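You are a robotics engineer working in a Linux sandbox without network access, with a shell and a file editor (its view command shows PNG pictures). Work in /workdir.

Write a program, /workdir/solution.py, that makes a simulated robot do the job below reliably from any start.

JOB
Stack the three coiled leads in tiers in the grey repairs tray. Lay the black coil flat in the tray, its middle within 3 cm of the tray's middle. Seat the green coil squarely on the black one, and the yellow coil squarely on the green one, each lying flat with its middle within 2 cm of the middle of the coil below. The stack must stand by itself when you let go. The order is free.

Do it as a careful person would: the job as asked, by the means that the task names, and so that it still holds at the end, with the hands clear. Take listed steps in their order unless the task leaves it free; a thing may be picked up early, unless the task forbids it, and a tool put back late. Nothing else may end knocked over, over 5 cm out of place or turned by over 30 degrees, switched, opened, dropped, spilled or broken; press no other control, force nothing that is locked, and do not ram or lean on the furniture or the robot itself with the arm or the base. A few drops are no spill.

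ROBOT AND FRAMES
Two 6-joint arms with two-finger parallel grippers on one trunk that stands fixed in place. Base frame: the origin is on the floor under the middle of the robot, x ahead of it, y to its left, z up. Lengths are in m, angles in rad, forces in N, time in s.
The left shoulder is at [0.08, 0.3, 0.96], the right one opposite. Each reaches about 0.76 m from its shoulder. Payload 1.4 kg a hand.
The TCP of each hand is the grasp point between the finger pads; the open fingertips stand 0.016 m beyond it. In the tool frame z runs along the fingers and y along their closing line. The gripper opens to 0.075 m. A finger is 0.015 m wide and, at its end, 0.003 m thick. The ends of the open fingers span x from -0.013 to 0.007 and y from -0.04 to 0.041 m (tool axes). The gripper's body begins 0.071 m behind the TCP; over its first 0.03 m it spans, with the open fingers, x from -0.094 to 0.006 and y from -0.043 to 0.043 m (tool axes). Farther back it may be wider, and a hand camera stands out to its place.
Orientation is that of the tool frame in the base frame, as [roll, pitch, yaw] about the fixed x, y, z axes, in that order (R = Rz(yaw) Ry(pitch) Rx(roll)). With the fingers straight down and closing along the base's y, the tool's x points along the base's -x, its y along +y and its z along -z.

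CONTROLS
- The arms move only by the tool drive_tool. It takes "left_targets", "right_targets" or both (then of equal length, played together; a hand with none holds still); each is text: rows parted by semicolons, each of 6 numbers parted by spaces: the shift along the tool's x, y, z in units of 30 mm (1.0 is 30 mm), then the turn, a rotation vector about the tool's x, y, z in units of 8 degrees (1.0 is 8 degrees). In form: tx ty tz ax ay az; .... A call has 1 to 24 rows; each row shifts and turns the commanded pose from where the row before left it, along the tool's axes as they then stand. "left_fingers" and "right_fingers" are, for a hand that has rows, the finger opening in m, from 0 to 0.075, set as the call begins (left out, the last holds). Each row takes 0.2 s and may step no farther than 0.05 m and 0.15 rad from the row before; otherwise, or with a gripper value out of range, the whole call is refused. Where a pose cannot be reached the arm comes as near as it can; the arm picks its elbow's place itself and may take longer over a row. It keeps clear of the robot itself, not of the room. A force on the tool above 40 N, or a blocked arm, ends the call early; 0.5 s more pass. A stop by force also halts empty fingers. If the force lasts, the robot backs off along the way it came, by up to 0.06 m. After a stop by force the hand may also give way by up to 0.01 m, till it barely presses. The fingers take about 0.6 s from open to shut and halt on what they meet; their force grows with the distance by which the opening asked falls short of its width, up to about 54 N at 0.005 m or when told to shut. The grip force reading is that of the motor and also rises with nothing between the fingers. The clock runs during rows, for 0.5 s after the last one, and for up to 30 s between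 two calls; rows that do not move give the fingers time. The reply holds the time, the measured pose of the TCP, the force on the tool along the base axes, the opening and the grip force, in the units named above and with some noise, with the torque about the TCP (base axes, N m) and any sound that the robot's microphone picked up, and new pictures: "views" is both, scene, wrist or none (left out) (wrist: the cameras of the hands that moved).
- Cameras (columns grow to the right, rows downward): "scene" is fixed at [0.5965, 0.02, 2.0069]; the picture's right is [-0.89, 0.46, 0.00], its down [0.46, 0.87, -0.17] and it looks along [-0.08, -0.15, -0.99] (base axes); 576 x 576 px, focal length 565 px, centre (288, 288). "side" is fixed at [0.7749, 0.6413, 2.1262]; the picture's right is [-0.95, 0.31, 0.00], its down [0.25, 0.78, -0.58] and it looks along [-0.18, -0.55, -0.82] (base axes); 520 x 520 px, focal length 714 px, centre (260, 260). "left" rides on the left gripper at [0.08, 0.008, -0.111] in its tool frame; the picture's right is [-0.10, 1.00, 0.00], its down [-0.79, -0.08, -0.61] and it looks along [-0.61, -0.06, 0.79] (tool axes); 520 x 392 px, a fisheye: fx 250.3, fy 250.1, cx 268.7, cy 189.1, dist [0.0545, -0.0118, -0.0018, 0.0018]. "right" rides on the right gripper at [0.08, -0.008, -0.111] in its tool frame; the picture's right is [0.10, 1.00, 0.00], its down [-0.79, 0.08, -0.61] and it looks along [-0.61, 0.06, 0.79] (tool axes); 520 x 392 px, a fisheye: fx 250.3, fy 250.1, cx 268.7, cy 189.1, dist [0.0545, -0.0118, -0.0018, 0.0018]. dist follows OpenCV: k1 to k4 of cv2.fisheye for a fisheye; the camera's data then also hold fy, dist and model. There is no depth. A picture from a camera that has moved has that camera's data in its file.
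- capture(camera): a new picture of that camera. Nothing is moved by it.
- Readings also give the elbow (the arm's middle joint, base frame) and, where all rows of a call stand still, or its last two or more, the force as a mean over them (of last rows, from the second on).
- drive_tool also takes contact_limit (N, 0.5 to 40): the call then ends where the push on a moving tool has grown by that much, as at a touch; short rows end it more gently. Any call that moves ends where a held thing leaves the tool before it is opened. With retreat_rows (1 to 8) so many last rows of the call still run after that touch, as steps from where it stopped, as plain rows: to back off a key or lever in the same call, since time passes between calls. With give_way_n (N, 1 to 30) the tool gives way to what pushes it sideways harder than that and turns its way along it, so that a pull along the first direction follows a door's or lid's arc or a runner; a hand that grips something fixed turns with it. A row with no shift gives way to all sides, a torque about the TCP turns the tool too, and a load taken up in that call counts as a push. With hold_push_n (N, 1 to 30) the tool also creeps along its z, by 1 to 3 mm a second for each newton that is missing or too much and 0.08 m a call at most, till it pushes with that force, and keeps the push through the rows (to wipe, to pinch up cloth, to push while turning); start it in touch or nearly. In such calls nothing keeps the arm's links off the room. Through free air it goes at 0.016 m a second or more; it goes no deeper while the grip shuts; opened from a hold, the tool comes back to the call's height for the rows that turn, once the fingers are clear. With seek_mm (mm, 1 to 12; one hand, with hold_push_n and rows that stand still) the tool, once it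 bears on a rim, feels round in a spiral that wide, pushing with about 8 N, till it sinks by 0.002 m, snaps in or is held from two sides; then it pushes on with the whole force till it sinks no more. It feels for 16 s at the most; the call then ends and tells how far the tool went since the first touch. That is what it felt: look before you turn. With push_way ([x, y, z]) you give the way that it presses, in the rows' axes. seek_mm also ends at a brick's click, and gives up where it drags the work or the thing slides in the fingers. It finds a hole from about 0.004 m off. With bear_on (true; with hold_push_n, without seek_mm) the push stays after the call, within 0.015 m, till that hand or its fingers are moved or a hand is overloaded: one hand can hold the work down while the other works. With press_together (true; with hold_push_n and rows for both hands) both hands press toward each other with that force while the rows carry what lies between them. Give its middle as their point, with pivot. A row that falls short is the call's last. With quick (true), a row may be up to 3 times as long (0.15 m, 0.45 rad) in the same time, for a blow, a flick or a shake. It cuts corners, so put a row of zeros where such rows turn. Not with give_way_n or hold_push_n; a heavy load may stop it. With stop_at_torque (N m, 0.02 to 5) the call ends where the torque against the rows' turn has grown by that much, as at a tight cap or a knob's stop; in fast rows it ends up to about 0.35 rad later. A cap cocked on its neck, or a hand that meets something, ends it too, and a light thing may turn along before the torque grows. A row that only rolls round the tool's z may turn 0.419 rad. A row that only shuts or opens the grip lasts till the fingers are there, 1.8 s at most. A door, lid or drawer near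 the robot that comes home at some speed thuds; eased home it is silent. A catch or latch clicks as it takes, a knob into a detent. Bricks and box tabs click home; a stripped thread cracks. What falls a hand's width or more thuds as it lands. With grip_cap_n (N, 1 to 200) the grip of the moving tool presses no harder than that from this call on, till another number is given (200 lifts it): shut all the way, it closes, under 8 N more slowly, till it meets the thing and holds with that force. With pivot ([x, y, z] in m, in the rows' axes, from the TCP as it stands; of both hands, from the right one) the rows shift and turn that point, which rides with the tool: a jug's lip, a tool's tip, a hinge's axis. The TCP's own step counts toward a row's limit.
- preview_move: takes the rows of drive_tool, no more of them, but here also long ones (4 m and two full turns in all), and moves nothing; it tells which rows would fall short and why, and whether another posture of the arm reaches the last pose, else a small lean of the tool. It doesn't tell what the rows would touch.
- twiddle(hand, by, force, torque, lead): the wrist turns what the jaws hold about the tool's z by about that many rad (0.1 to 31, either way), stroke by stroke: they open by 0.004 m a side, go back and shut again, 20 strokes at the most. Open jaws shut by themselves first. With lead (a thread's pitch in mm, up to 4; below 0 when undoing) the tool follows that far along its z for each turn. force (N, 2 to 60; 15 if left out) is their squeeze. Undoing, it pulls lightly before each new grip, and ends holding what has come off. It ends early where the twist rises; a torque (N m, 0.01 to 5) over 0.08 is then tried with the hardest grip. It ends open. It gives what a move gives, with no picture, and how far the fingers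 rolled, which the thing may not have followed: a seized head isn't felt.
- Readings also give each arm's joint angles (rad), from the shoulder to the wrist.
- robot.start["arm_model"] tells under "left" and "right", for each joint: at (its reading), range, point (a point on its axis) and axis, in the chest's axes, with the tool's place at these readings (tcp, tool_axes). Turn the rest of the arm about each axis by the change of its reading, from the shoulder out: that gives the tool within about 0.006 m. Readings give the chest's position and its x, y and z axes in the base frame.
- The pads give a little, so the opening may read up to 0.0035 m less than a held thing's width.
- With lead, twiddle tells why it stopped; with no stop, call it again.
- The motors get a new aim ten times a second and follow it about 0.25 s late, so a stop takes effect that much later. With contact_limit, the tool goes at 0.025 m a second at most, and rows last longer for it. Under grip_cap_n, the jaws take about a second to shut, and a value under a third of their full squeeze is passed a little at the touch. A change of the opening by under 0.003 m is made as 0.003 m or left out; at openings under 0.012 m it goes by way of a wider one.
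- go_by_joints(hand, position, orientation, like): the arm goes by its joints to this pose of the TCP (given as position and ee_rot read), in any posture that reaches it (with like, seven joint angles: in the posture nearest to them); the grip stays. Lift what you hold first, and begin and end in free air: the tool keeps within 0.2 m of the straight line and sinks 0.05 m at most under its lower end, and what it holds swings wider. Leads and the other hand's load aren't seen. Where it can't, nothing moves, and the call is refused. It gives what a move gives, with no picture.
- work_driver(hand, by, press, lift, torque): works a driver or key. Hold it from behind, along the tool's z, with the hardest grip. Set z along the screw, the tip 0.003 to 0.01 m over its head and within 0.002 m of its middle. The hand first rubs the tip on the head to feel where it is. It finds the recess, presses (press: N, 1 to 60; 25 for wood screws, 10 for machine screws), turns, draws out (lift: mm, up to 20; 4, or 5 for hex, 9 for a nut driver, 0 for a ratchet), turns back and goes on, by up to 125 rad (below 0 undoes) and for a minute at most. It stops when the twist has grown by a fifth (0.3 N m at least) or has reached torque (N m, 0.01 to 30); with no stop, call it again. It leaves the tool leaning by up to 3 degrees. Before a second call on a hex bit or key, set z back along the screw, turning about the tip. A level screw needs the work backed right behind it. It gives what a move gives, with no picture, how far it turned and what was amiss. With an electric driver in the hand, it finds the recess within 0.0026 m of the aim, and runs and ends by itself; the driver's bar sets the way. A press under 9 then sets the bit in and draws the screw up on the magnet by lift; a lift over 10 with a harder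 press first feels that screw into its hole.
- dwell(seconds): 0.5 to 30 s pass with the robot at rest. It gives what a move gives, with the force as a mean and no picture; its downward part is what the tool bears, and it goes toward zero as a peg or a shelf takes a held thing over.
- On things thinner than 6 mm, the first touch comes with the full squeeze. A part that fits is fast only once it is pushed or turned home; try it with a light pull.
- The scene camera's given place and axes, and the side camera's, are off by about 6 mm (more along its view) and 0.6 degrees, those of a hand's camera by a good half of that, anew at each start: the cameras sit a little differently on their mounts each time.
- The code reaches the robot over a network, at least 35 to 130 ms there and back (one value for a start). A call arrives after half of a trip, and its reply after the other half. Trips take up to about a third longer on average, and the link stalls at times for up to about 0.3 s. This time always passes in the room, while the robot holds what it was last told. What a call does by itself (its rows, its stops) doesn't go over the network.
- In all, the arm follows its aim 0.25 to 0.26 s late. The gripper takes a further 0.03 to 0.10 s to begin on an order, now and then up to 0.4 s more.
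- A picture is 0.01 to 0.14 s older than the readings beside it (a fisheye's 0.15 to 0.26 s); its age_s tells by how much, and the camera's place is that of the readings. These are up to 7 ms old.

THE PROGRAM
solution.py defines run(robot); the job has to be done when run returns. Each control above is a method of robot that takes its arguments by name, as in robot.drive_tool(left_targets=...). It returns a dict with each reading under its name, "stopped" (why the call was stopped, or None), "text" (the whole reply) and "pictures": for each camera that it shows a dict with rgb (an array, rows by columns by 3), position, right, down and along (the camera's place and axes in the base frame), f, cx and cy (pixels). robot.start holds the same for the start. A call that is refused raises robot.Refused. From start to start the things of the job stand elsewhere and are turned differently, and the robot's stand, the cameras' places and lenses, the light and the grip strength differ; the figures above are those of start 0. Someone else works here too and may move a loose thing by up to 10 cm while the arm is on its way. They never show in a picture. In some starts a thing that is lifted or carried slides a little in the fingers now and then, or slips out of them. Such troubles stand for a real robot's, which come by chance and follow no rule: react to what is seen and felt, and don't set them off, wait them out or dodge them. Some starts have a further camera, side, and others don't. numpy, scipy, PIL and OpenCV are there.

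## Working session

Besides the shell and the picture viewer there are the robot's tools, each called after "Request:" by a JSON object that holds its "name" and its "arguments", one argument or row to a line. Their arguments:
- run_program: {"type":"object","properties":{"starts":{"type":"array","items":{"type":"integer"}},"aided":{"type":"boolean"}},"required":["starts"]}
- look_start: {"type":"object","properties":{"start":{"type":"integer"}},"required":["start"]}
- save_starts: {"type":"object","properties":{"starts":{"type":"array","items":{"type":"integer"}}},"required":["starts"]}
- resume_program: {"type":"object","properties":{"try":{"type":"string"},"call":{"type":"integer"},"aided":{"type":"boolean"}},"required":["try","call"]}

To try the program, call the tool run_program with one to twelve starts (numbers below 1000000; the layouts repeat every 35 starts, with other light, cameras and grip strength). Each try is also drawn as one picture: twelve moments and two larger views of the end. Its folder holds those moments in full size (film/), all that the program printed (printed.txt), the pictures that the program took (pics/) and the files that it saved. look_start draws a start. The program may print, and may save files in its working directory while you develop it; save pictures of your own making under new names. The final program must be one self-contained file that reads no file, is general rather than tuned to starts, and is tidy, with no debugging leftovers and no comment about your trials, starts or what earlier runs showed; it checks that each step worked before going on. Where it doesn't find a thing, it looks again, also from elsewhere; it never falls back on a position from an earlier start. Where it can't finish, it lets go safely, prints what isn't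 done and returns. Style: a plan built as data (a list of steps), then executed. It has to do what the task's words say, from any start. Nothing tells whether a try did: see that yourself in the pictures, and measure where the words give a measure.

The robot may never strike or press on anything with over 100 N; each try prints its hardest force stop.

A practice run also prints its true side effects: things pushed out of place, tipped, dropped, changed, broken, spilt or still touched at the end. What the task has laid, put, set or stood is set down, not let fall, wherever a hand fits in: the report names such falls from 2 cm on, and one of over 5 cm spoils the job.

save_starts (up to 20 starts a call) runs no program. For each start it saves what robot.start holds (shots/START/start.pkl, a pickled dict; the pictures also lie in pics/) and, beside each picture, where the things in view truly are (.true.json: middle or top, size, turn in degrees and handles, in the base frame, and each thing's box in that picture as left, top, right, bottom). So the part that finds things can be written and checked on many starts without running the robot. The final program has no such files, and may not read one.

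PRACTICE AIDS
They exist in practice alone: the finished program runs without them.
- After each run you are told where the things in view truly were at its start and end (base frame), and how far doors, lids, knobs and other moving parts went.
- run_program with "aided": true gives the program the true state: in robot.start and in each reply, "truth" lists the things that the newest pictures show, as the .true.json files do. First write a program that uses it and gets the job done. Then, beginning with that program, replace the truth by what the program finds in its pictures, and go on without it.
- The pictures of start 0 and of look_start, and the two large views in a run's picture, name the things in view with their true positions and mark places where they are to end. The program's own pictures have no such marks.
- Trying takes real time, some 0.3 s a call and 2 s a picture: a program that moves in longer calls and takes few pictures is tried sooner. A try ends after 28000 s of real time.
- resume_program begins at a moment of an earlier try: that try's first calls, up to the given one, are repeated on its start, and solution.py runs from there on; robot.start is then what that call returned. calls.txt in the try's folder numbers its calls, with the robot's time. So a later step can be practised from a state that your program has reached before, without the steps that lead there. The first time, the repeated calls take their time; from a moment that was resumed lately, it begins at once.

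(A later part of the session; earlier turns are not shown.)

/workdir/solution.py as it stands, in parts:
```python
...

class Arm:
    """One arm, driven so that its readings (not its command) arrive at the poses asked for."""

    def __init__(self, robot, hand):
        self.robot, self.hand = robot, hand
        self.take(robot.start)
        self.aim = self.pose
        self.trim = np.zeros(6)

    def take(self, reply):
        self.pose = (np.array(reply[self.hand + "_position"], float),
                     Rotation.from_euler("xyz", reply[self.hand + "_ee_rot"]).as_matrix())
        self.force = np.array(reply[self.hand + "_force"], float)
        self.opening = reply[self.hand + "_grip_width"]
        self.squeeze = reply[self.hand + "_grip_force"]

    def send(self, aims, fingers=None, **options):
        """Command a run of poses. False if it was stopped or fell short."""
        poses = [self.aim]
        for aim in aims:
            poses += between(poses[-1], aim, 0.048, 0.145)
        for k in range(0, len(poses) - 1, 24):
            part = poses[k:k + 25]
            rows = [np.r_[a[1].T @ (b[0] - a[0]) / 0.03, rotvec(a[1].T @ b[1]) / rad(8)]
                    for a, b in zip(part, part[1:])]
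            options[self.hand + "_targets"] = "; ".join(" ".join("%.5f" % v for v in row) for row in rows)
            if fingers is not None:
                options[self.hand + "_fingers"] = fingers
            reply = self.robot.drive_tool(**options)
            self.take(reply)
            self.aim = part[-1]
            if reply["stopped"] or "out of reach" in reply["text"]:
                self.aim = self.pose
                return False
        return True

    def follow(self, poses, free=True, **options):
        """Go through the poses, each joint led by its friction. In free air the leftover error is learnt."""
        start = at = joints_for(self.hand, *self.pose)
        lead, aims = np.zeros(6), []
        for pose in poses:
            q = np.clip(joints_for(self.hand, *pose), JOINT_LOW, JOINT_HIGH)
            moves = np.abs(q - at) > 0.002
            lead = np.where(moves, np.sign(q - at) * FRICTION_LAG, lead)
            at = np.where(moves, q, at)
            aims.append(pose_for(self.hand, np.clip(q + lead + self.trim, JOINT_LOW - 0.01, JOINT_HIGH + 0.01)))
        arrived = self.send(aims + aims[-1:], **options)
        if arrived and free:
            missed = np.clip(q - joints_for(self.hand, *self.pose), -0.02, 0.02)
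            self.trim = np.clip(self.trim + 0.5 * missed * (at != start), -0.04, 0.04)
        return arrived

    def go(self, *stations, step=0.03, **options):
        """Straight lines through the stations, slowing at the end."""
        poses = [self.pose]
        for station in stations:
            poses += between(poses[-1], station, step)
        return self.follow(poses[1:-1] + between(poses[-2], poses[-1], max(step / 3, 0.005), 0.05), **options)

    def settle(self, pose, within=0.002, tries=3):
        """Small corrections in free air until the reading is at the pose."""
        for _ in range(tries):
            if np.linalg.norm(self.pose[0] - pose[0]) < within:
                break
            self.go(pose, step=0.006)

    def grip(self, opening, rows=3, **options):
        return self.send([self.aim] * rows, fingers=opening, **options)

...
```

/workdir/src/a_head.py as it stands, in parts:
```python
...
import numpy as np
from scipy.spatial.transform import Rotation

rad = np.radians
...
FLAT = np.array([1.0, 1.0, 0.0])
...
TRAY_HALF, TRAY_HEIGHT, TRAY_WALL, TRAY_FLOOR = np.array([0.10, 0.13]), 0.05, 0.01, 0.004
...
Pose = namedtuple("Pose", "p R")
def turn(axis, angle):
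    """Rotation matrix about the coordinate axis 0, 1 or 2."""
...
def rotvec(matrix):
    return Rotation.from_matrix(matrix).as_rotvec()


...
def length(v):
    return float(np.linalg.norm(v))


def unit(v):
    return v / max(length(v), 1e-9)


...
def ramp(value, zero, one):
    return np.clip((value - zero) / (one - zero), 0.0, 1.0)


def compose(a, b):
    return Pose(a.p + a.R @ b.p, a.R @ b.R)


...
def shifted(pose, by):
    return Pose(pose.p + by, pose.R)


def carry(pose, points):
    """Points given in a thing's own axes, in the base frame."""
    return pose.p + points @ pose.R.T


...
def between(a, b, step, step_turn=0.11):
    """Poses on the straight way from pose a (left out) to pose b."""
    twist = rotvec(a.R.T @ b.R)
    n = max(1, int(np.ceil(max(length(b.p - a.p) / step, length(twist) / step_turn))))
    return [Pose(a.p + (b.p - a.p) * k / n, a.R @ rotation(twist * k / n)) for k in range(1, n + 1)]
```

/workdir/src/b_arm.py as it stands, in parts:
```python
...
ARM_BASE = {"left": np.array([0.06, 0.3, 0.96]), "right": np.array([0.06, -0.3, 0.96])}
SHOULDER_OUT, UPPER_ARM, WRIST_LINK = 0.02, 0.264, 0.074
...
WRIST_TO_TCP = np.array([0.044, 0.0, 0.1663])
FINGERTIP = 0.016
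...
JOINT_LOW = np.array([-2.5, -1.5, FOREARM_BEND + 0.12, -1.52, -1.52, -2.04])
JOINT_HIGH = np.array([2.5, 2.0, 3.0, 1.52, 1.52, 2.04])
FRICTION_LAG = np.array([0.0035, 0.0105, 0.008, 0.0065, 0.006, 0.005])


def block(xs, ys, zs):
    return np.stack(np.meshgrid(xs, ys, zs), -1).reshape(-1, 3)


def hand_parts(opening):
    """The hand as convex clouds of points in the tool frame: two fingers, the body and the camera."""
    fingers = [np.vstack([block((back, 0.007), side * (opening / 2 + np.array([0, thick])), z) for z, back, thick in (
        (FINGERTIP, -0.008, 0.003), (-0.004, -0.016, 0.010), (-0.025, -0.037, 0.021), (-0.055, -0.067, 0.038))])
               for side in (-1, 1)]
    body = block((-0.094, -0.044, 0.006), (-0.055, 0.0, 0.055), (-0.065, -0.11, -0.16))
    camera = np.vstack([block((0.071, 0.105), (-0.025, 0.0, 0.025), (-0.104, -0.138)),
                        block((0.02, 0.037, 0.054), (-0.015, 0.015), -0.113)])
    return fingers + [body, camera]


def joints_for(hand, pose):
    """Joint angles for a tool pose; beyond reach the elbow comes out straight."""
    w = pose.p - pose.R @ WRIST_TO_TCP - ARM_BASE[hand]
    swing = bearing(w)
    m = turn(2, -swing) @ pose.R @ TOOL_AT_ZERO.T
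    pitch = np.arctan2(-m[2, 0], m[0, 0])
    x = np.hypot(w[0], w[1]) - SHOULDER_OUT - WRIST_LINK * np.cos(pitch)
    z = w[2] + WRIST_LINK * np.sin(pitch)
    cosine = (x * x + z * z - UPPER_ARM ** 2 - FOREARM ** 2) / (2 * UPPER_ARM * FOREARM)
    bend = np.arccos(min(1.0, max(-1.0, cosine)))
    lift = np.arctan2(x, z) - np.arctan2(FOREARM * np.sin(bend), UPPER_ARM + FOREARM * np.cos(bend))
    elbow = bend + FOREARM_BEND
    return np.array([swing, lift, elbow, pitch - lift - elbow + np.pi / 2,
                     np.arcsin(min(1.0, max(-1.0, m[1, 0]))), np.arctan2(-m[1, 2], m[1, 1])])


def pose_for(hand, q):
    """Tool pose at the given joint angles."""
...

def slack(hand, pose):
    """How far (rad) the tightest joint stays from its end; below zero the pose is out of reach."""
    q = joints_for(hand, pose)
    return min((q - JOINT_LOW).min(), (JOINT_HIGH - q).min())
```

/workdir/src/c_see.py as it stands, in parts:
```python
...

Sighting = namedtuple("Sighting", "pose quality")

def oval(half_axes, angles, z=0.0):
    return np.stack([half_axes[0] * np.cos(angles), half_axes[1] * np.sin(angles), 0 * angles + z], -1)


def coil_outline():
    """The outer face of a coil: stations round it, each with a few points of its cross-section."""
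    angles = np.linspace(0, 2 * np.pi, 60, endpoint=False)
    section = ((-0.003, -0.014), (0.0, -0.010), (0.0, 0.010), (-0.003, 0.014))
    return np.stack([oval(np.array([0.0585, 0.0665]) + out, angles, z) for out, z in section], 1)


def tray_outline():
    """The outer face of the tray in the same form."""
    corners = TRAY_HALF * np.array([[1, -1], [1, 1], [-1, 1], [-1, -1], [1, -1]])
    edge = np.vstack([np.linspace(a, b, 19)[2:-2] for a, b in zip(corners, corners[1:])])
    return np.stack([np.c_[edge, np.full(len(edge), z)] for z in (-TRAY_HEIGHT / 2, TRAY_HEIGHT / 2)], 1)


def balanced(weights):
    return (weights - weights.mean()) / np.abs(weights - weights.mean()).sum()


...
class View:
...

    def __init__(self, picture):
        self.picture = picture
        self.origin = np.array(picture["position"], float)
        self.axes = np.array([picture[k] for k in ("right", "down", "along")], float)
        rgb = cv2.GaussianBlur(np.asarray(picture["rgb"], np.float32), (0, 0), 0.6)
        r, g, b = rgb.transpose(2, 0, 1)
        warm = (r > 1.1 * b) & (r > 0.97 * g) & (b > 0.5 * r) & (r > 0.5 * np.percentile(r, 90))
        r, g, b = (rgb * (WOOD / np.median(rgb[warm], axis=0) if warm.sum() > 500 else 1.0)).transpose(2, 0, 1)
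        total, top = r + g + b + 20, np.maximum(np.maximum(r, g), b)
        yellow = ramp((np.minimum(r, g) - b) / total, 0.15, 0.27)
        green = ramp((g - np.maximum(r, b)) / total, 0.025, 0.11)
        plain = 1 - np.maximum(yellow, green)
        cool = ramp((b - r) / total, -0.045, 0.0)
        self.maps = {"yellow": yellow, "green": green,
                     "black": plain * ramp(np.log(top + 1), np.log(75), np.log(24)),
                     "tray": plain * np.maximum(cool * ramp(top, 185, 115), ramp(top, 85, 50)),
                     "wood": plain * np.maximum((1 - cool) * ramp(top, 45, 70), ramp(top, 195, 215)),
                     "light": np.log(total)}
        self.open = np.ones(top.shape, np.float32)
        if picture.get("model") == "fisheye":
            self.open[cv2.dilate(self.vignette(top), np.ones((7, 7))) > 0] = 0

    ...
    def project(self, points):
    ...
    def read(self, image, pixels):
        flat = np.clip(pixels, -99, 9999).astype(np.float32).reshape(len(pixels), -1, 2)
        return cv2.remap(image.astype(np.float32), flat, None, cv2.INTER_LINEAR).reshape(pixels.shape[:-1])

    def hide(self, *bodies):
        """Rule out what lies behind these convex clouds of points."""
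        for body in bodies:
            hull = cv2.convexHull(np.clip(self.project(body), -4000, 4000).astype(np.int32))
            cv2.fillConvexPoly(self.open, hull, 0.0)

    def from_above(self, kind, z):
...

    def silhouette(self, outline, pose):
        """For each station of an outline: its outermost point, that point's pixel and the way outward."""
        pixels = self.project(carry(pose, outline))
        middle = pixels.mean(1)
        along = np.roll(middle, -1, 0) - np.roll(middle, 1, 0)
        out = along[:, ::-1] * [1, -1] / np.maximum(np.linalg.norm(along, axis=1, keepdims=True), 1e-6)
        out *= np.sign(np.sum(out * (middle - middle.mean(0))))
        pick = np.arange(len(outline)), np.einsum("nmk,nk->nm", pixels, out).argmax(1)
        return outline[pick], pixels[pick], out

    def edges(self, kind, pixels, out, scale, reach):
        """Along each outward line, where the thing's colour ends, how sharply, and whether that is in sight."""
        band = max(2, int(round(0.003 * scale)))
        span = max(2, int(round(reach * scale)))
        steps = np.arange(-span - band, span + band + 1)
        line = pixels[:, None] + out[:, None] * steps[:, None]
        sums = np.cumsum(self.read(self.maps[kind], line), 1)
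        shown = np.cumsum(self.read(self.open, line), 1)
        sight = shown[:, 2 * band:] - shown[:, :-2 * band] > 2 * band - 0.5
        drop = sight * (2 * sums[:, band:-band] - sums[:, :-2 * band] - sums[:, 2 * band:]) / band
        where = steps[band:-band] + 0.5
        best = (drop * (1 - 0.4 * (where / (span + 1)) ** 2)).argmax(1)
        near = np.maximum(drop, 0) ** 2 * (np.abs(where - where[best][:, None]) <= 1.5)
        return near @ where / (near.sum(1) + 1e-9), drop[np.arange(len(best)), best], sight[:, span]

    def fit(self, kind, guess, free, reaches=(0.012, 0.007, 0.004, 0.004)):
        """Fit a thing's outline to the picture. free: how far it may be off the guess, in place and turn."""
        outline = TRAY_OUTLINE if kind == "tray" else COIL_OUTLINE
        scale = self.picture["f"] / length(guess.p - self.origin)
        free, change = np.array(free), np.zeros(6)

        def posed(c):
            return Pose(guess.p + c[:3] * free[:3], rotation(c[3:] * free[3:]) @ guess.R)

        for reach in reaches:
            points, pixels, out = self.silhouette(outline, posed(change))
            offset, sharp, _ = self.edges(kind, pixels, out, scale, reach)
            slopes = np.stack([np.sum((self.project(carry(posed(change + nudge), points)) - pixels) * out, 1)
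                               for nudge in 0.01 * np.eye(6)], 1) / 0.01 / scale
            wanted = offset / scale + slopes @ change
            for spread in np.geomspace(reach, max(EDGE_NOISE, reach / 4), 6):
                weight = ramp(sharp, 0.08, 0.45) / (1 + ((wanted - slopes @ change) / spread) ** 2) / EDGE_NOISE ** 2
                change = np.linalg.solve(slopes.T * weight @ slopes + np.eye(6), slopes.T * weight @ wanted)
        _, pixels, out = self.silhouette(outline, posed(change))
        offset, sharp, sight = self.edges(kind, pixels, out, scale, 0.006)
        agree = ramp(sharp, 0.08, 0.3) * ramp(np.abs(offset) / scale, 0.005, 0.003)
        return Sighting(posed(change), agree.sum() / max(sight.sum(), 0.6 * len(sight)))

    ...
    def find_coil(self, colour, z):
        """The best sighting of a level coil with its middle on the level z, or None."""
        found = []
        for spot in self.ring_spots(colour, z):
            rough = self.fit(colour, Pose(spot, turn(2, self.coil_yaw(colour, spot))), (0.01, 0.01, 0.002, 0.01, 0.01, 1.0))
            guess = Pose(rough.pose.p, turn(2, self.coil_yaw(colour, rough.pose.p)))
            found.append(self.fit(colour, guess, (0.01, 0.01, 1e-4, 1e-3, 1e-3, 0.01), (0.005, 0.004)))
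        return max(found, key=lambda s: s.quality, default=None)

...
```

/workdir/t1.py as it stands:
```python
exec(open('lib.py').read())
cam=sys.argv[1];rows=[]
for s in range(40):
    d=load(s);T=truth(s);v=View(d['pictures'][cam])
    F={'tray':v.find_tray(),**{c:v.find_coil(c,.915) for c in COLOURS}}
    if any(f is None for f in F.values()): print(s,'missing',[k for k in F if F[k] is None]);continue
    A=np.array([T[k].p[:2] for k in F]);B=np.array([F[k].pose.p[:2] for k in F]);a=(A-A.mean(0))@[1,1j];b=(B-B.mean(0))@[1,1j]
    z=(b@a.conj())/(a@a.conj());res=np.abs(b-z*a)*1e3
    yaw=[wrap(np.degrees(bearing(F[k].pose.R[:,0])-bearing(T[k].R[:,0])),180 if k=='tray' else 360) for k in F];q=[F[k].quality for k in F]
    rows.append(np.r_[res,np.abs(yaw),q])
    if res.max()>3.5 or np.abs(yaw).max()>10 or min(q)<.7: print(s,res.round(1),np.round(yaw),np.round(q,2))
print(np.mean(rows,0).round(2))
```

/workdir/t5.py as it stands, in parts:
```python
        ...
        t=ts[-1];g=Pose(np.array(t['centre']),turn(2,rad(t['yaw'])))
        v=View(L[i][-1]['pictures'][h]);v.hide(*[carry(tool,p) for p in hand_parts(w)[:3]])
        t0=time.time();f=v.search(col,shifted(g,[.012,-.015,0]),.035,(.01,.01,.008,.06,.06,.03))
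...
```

View /workdir/v/t.png

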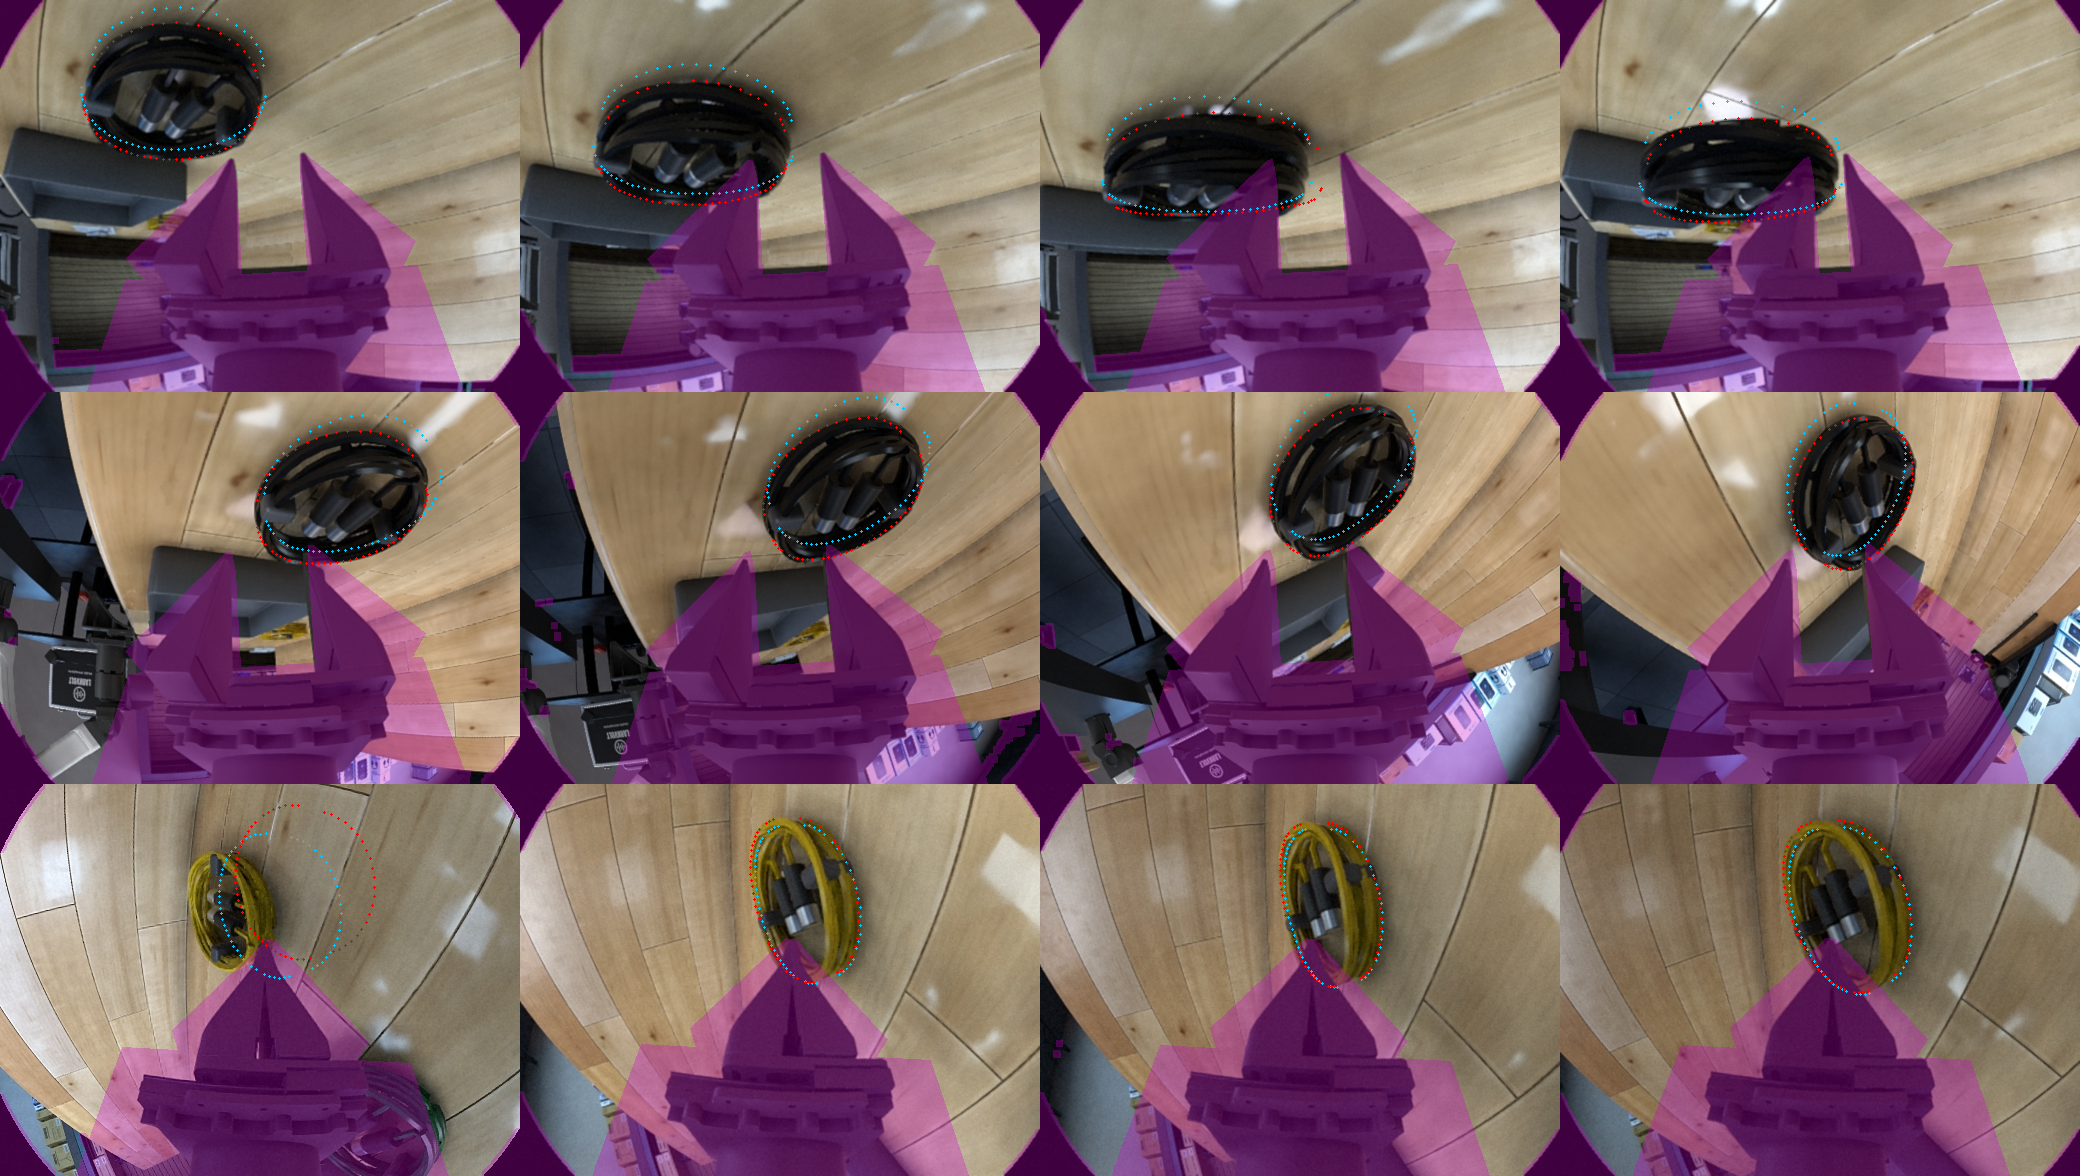

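```bash
cd /workdir; python - <<'E'
s=open('src/c_see.py').read()
a=s.index("def coil_outline():");b=s.index("def balanced(")
s=s[:a]+'''def coil_outline():
    """Points on the outer face of a coil."""
    angles = np.linspace(0, 2 * np.pi, 60, endpoint=False)
    section = ((-0.003, -0.014), (0.0, -0.010), (0.0, 0.010), (-0.003, 0.014))
    return np.vstack([oval(np.array([0.0585, 0.0665]) + out, angles, z) for out, z in section])


def tray_outline():
    """The rounded corners of the tray."""
    levels = (-TRAY_HEIGHT / 2, TRAY_HEIGHT / 2)
    return np.vstack([block((-x, x), (-y, y), levels) for x, y in TRAY_HALF - 0.008 * np.eye(2)])


'''+s[b:]
a=s.index("    def silhouette(");b=s.index("    def edges(")
s=s[:a]+'''    def silhouette(self, outline, pose, count=60):
        """Points evenly spread along a thing's edge in the picture, their pixels and the way outward."""
        pixels = self.project(carry(pose, outline))
        hull = cv2.convexHull(pixels.astype(np.float32), returnPoints=False).ravel()
        hull = np.r_[hull, hull[0]]
        run = np.r_[0, np.cumsum(np.linalg.norm(np.diff(pixels[hull], axis=0), axis=1))]
        spread = np.linspace(0, run[-1], count, endpoint=False)
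        points = np.stack([np.interp(spread, run, column) for column in outline[hull].T], 1)
        pixels = self.project(carry(pose, points))
        along = np.roll(pixels, -1, 0) - np.roll(pixels, 1, 0)
        out = along[:, ::-1] * [1, -1] / np.maximum(np.linalg.norm(along, axis=1, keepdims=True), 1e-6)
        return points, pixels, out * np.sign(np.sum(out * (pixels - pixels.mean(0))))

'''+s[b:]
s=s.replace('''    def __init__(self, picture):
        self.picture = picture
        self.origin = np.array(picture["position"], float)''','''    def __init__(self, picture, offset=0.0):
        self.picture = picture
        self.origin = np.array(picture["position"], float) + offset''')
s=s.replace('''    def hide(self, *bodies):
        """Rule out what lies behind these convex clouds of points."""
        for body in bodies:
            hull = cv2.convexHull(np.clip(self.project(body), -4000, 4000).astype(np.int32))
            cv2.fillConvexPoly(self.open, hull, 0.0)
''','''    def hide(self, bodies, margin=0):
        """Rule out what lies behind these convex clouds of points, with a margin in pixels."""
        for body in bodies:
            hull = cv2.convexHull(np.clip(self.project(body), -4000, 4000).astype(np.int32))
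            cv2.fillConvexPoly(self.open, hull, 0.0)
            cv2.polylines(self.open, [hull], True, 0.0, 2 * margin + 1)
''')
s=s.replace('Sighting = namedtuple("Sighting", "pose quality")','Sighting = namedtuple("Sighting", "pose quality shown")')
s=s.replace("return Sighting(posed(change), agree.sum() / max(sight.sum(), 0.6 * len(sight)))","return Sighting(posed(change), agree.sum() / max(sight.sum(), 0.35 * len(sight)), sight.mean())")
s=s.replace("key=lambda s: s.quality, default=None)","key=lambda s: s.quality * s.shown, default=None)")
open('src/c_see.py','w').write(s)

s=open('src/b_arm.py').read()
a=s.index("def block(");b=s.index("def joints_for(")
s=s[:a]+'''def hand_parts(opening):
    """The hand as convex clouds of points in the tool frame: two fingers, the body and the camera."""
    stations = ((FINGERTIP, -0.008, 0.003), (0.006, -0.012, 0.005), (-0.004, -0.016, 0.008), (-0.015, -0.027, 0.014),
                (-0.027, -0.039, 0.020), (-0.04, -0.052, 0.027), (-0.055, -0.067, 0.031))
    fingers = [np.vstack([block(np.linspace(back, 0.007, 3), side * (opening / 2 + np.array([0, thick])), z)
                          for z, back, thick in stations]) for side in (-1, 1)]
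    body = block(np.linspace(-0.094, 0.006, 6), np.linspace(-0.048, 0.048, 5), (-0.071, -0.09, -0.11, -0.135, -0.16))
    camera = np.vstack([block((0.071, 0.088, 0.105), (-0.025, 0.0, 0.025), (-0.104, -0.121, -0.138)),
                        block((0.02, 0.037, 0.054), (-0.015, 0.015), -0.113)])
    return fingers + [body, camera]


'''+s[b:]
a=s.index("def slack(")
s=s[:a]+'''class Arm:
    """One arm. Its poses are in the scene camera's frame, which lies off the readings by a learnt offset."""

    def __init__(self, robot, hand):
        self.robot, self.hand = robot, hand
        self.offset, self.trim = np.zeros(3), np.zeros(6)
        self.take(robot.start)
        self.aim = self.reading

    def take(self, reply):
        self.reading = Pose(np.array(reply[self.hand + "_position"], float),
                            Rotation.from_euler("xyz", reply[self.hand + "_ee_rot"]).as_matrix())
        self.opening = reply[self.hand + "_grip_width"]

    @property
    def pose(self):
        return shifted(self.reading, self.offset)

    def outward(self, point):
        """The level way from the shoulder to a point, and how far that is."""
        way = (point - self.offset - ARM_BASE[self.hand]) * FLAT
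        return unit(way), length(way) - SHOULDER_OUT

    def joints(self, pose):
        return joints_for(self.hand, shifted(pose, -self.offset))

    def nearest(self, pose):
        """The pose that the arm comes to when it is sent to this one."""
        return shifted(pose_for(self.hand, np.clip(self.joints(pose), JOINT_LOW, JOINT_HIGH)), self.offset)

    def strain(self, pose, spare=0.0):
        """A cost for joints near their ends; infinite if the pose, set farther out by spare, is out of reach."""
        q = self.joints(shifted(pose, spare * self.outward(pose.p)[0]))
        slack = np.minimum(q - JOINT_LOW, JOINT_HIGH - q)
        return np.inf if slack.min() < 0 else float(np.sum(ramp(slack, 0.5, 0.0) ** 2))

    def bodies(self, pose=None):
        """Convex clouds that cover the hand and the arm's links."""
        pose = self.pose if pose is None else pose
        q, base = self.joints(pose), ARM_BASE[self.hand] + self.offset
        swing = turn(2, q[0])
        elbow = base + swing @ [SHOULDER_OUT + UPPER_ARM * np.sin(q[1]), 0.0, UPPER_ARM * np.cos(q[1])]
        wrist = pose.p - pose.R @ WRIST_TO_TCP
        knuckle = wrist - WRIST_LINK * swing @ turn(1, q[1] + q[2] + q[3] - np.pi / 2)[:, 0]
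        ball, chain = 0.04 * block((-1, 1), (-1, 1), (-1, 1)) @ swing.T, (base, elbow, knuckle, wrist)
        return ([carry(pose, part) for part in hand_parts(self.opening)]
                + [np.vstack([a + ball, b + ball]) for a, b in zip(chain, chain[1:])])

    def send(self, aims, fingers=None, **options):
        """Command a run of poses, given like the readings. False if it was stopped or fell short."""
        poses = [self.aim]
        for aim in aims:
            poses += between(poses[-1], aim, 0.048, 0.145)
        for k in range(0, len(poses) - 1, 24):
            part = poses[k:k + 25]
            rows = [np.r_[a.R.T @ (b.p - a.p) / 0.03, rotvec(a.R.T @ b.R) / rad(8)] for a, b in zip(part, part[1:])]
            options[self.hand + "_targets"] = "; ".join(" ".join("%.5f" % v for v in row) for row in rows)
            if fingers is not None:
                options[self.hand + "_fingers"] = fingers
            reply = self.robot.drive_tool(**options)
            self.take(reply)
            self.aim = part[-1]
            if reply["stopped"] or "out of reach" in reply["text"]:
                self.aim = self.reading
                return False
        return True

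    def follow(self, poses, free=True, **options):
        """Go through the poses, each joint led by its friction. In free air the leftover error is learnt."""
        start = at = self.joints(self.pose)
        lead, aims = np.zeros(6), []
        for pose in poses:
            q = np.clip(self.joints(pose), JOINT_LOW, JOINT_HIGH)
            moves = np.abs(q - at) > 0.002
            lead = np.where(moves, np.sign(q - at) * FRICTION_LAG, lead)
            at = np.where(moves, q, at)
            aims.append(pose_for(self.hand, np.clip(q + lead + self.trim, JOINT_LOW - 0.01, JOINT_HIGH + 0.01)))
        arrived = self.send(aims + aims[-1:], **options)
        if arrived and free:
            missed = np.clip(q - self.joints(self.pose), -0.02, 0.02)
            self.trim = np.clip(self.trim + 0.5 * missed * (at != start), -0.04, 0.04)
        return arrived

    def go(self, *stations, step=0.03, **options):
        """Straight lines through the stations, slowing at the end."""
        poses = [self.pose]
        for station in stations:
            poses += between(poses[-1], station, step)
        return self.follow(poses[1:-1] + between(poses[-2], poses[-1], max(step / 3, 0.004), 0.05), **options)

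    def grip(self, opening, rows=3):
        return self.send([self.aim] * rows, fingers=opening)
'''
s=s.replace("FRICTION_LAG = np.array([0.0035, 0.0105, 0.008, 0.0065, 0.006, 0.005])","FRICTION_LAG = np.array([0.003, 0.009, 0.007, 0.006, 0.005, 0.004])")
open('src/b_arm.py','w').write(s)

s=open('src/a_head.py').read()
s=s.replace('''def compose(a, b):''','''def block(xs, ys, zs):
    return np.stack(np.meshgrid(xs, ys, zs), -1).reshape(-1, 3)


def compose(a, b):''').replace("from scipy.spatial","from scipy.optimize import linprog\nfrom scipy.spatial")
open('src/a_head.py','w').write(s)
E
sed -i 's/v.hide(\*\[carry(tool,p) for p in hand_parts(w)\[:3\]\])/v.hide([carry(tool,p) for p in hand_parts(w)[:3]],5)/' t5.py; python t5.py; python t1.py scene
```

```text
003_start0 14 err [ 4. -8.  3.] [-1.9 -2.1  0.2] q 0.90 0 0.01s
003_start0 18 err [ 4. -8.  4.] [-2.9 -0.3  0.1] q 0.87 0 0.01s
003_start0 21 err [ 2. -8.  1.] [ 0.4  3.5 -0. ] q 0.75 0 0.01s
003_start0 29 err [ 3. -9.  3.] [-1.3  4.2  0. ] q 0.98 1 0.01s
004_start35 5 err [ -2. -11.   6.] [-2.  -2.   0.1] q 0.96 0 0.01s
004_start35 31 err [ -2. -10.   9.] [-1.4 -1.5 -0. ] q 0.93 0 0.01s
004_start35 57 err [ -3. -14.   8.] [-1.7 -3.1  0.2] q 0.93 0 0.01s
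004_start35 83 err [-5. -7. 10.] [-1.1 -2.   0.1] q 0.93 0 0.01s
006_start18 7 err [-14. -23.  -8.] [0.2 0.2 0. ] q 0.16 0 0.01s
008_start3 7 err [-4. -6.  6.] [-0.7  0.6  0.1] q 0.91 0 0.01s
008_start3 19 err [-4. -5.  5.] [-0.5  0.4  0.1] q 0.92 0 0.01s
008_start3 31 err [-1. -5.  5.] [-1.1 -0.5  0. ] q 0.91 0 0.01s
27 [1.6 1.3 0.9 1.5] [ 0.  1. -2.  0.] [0.97 0.68 0.92 0.9 ]
[1.1  0.62 0.67 0.63 0.35 0.92 1.01 1.06 0.97 0.89 0.93 0.9 ]
```

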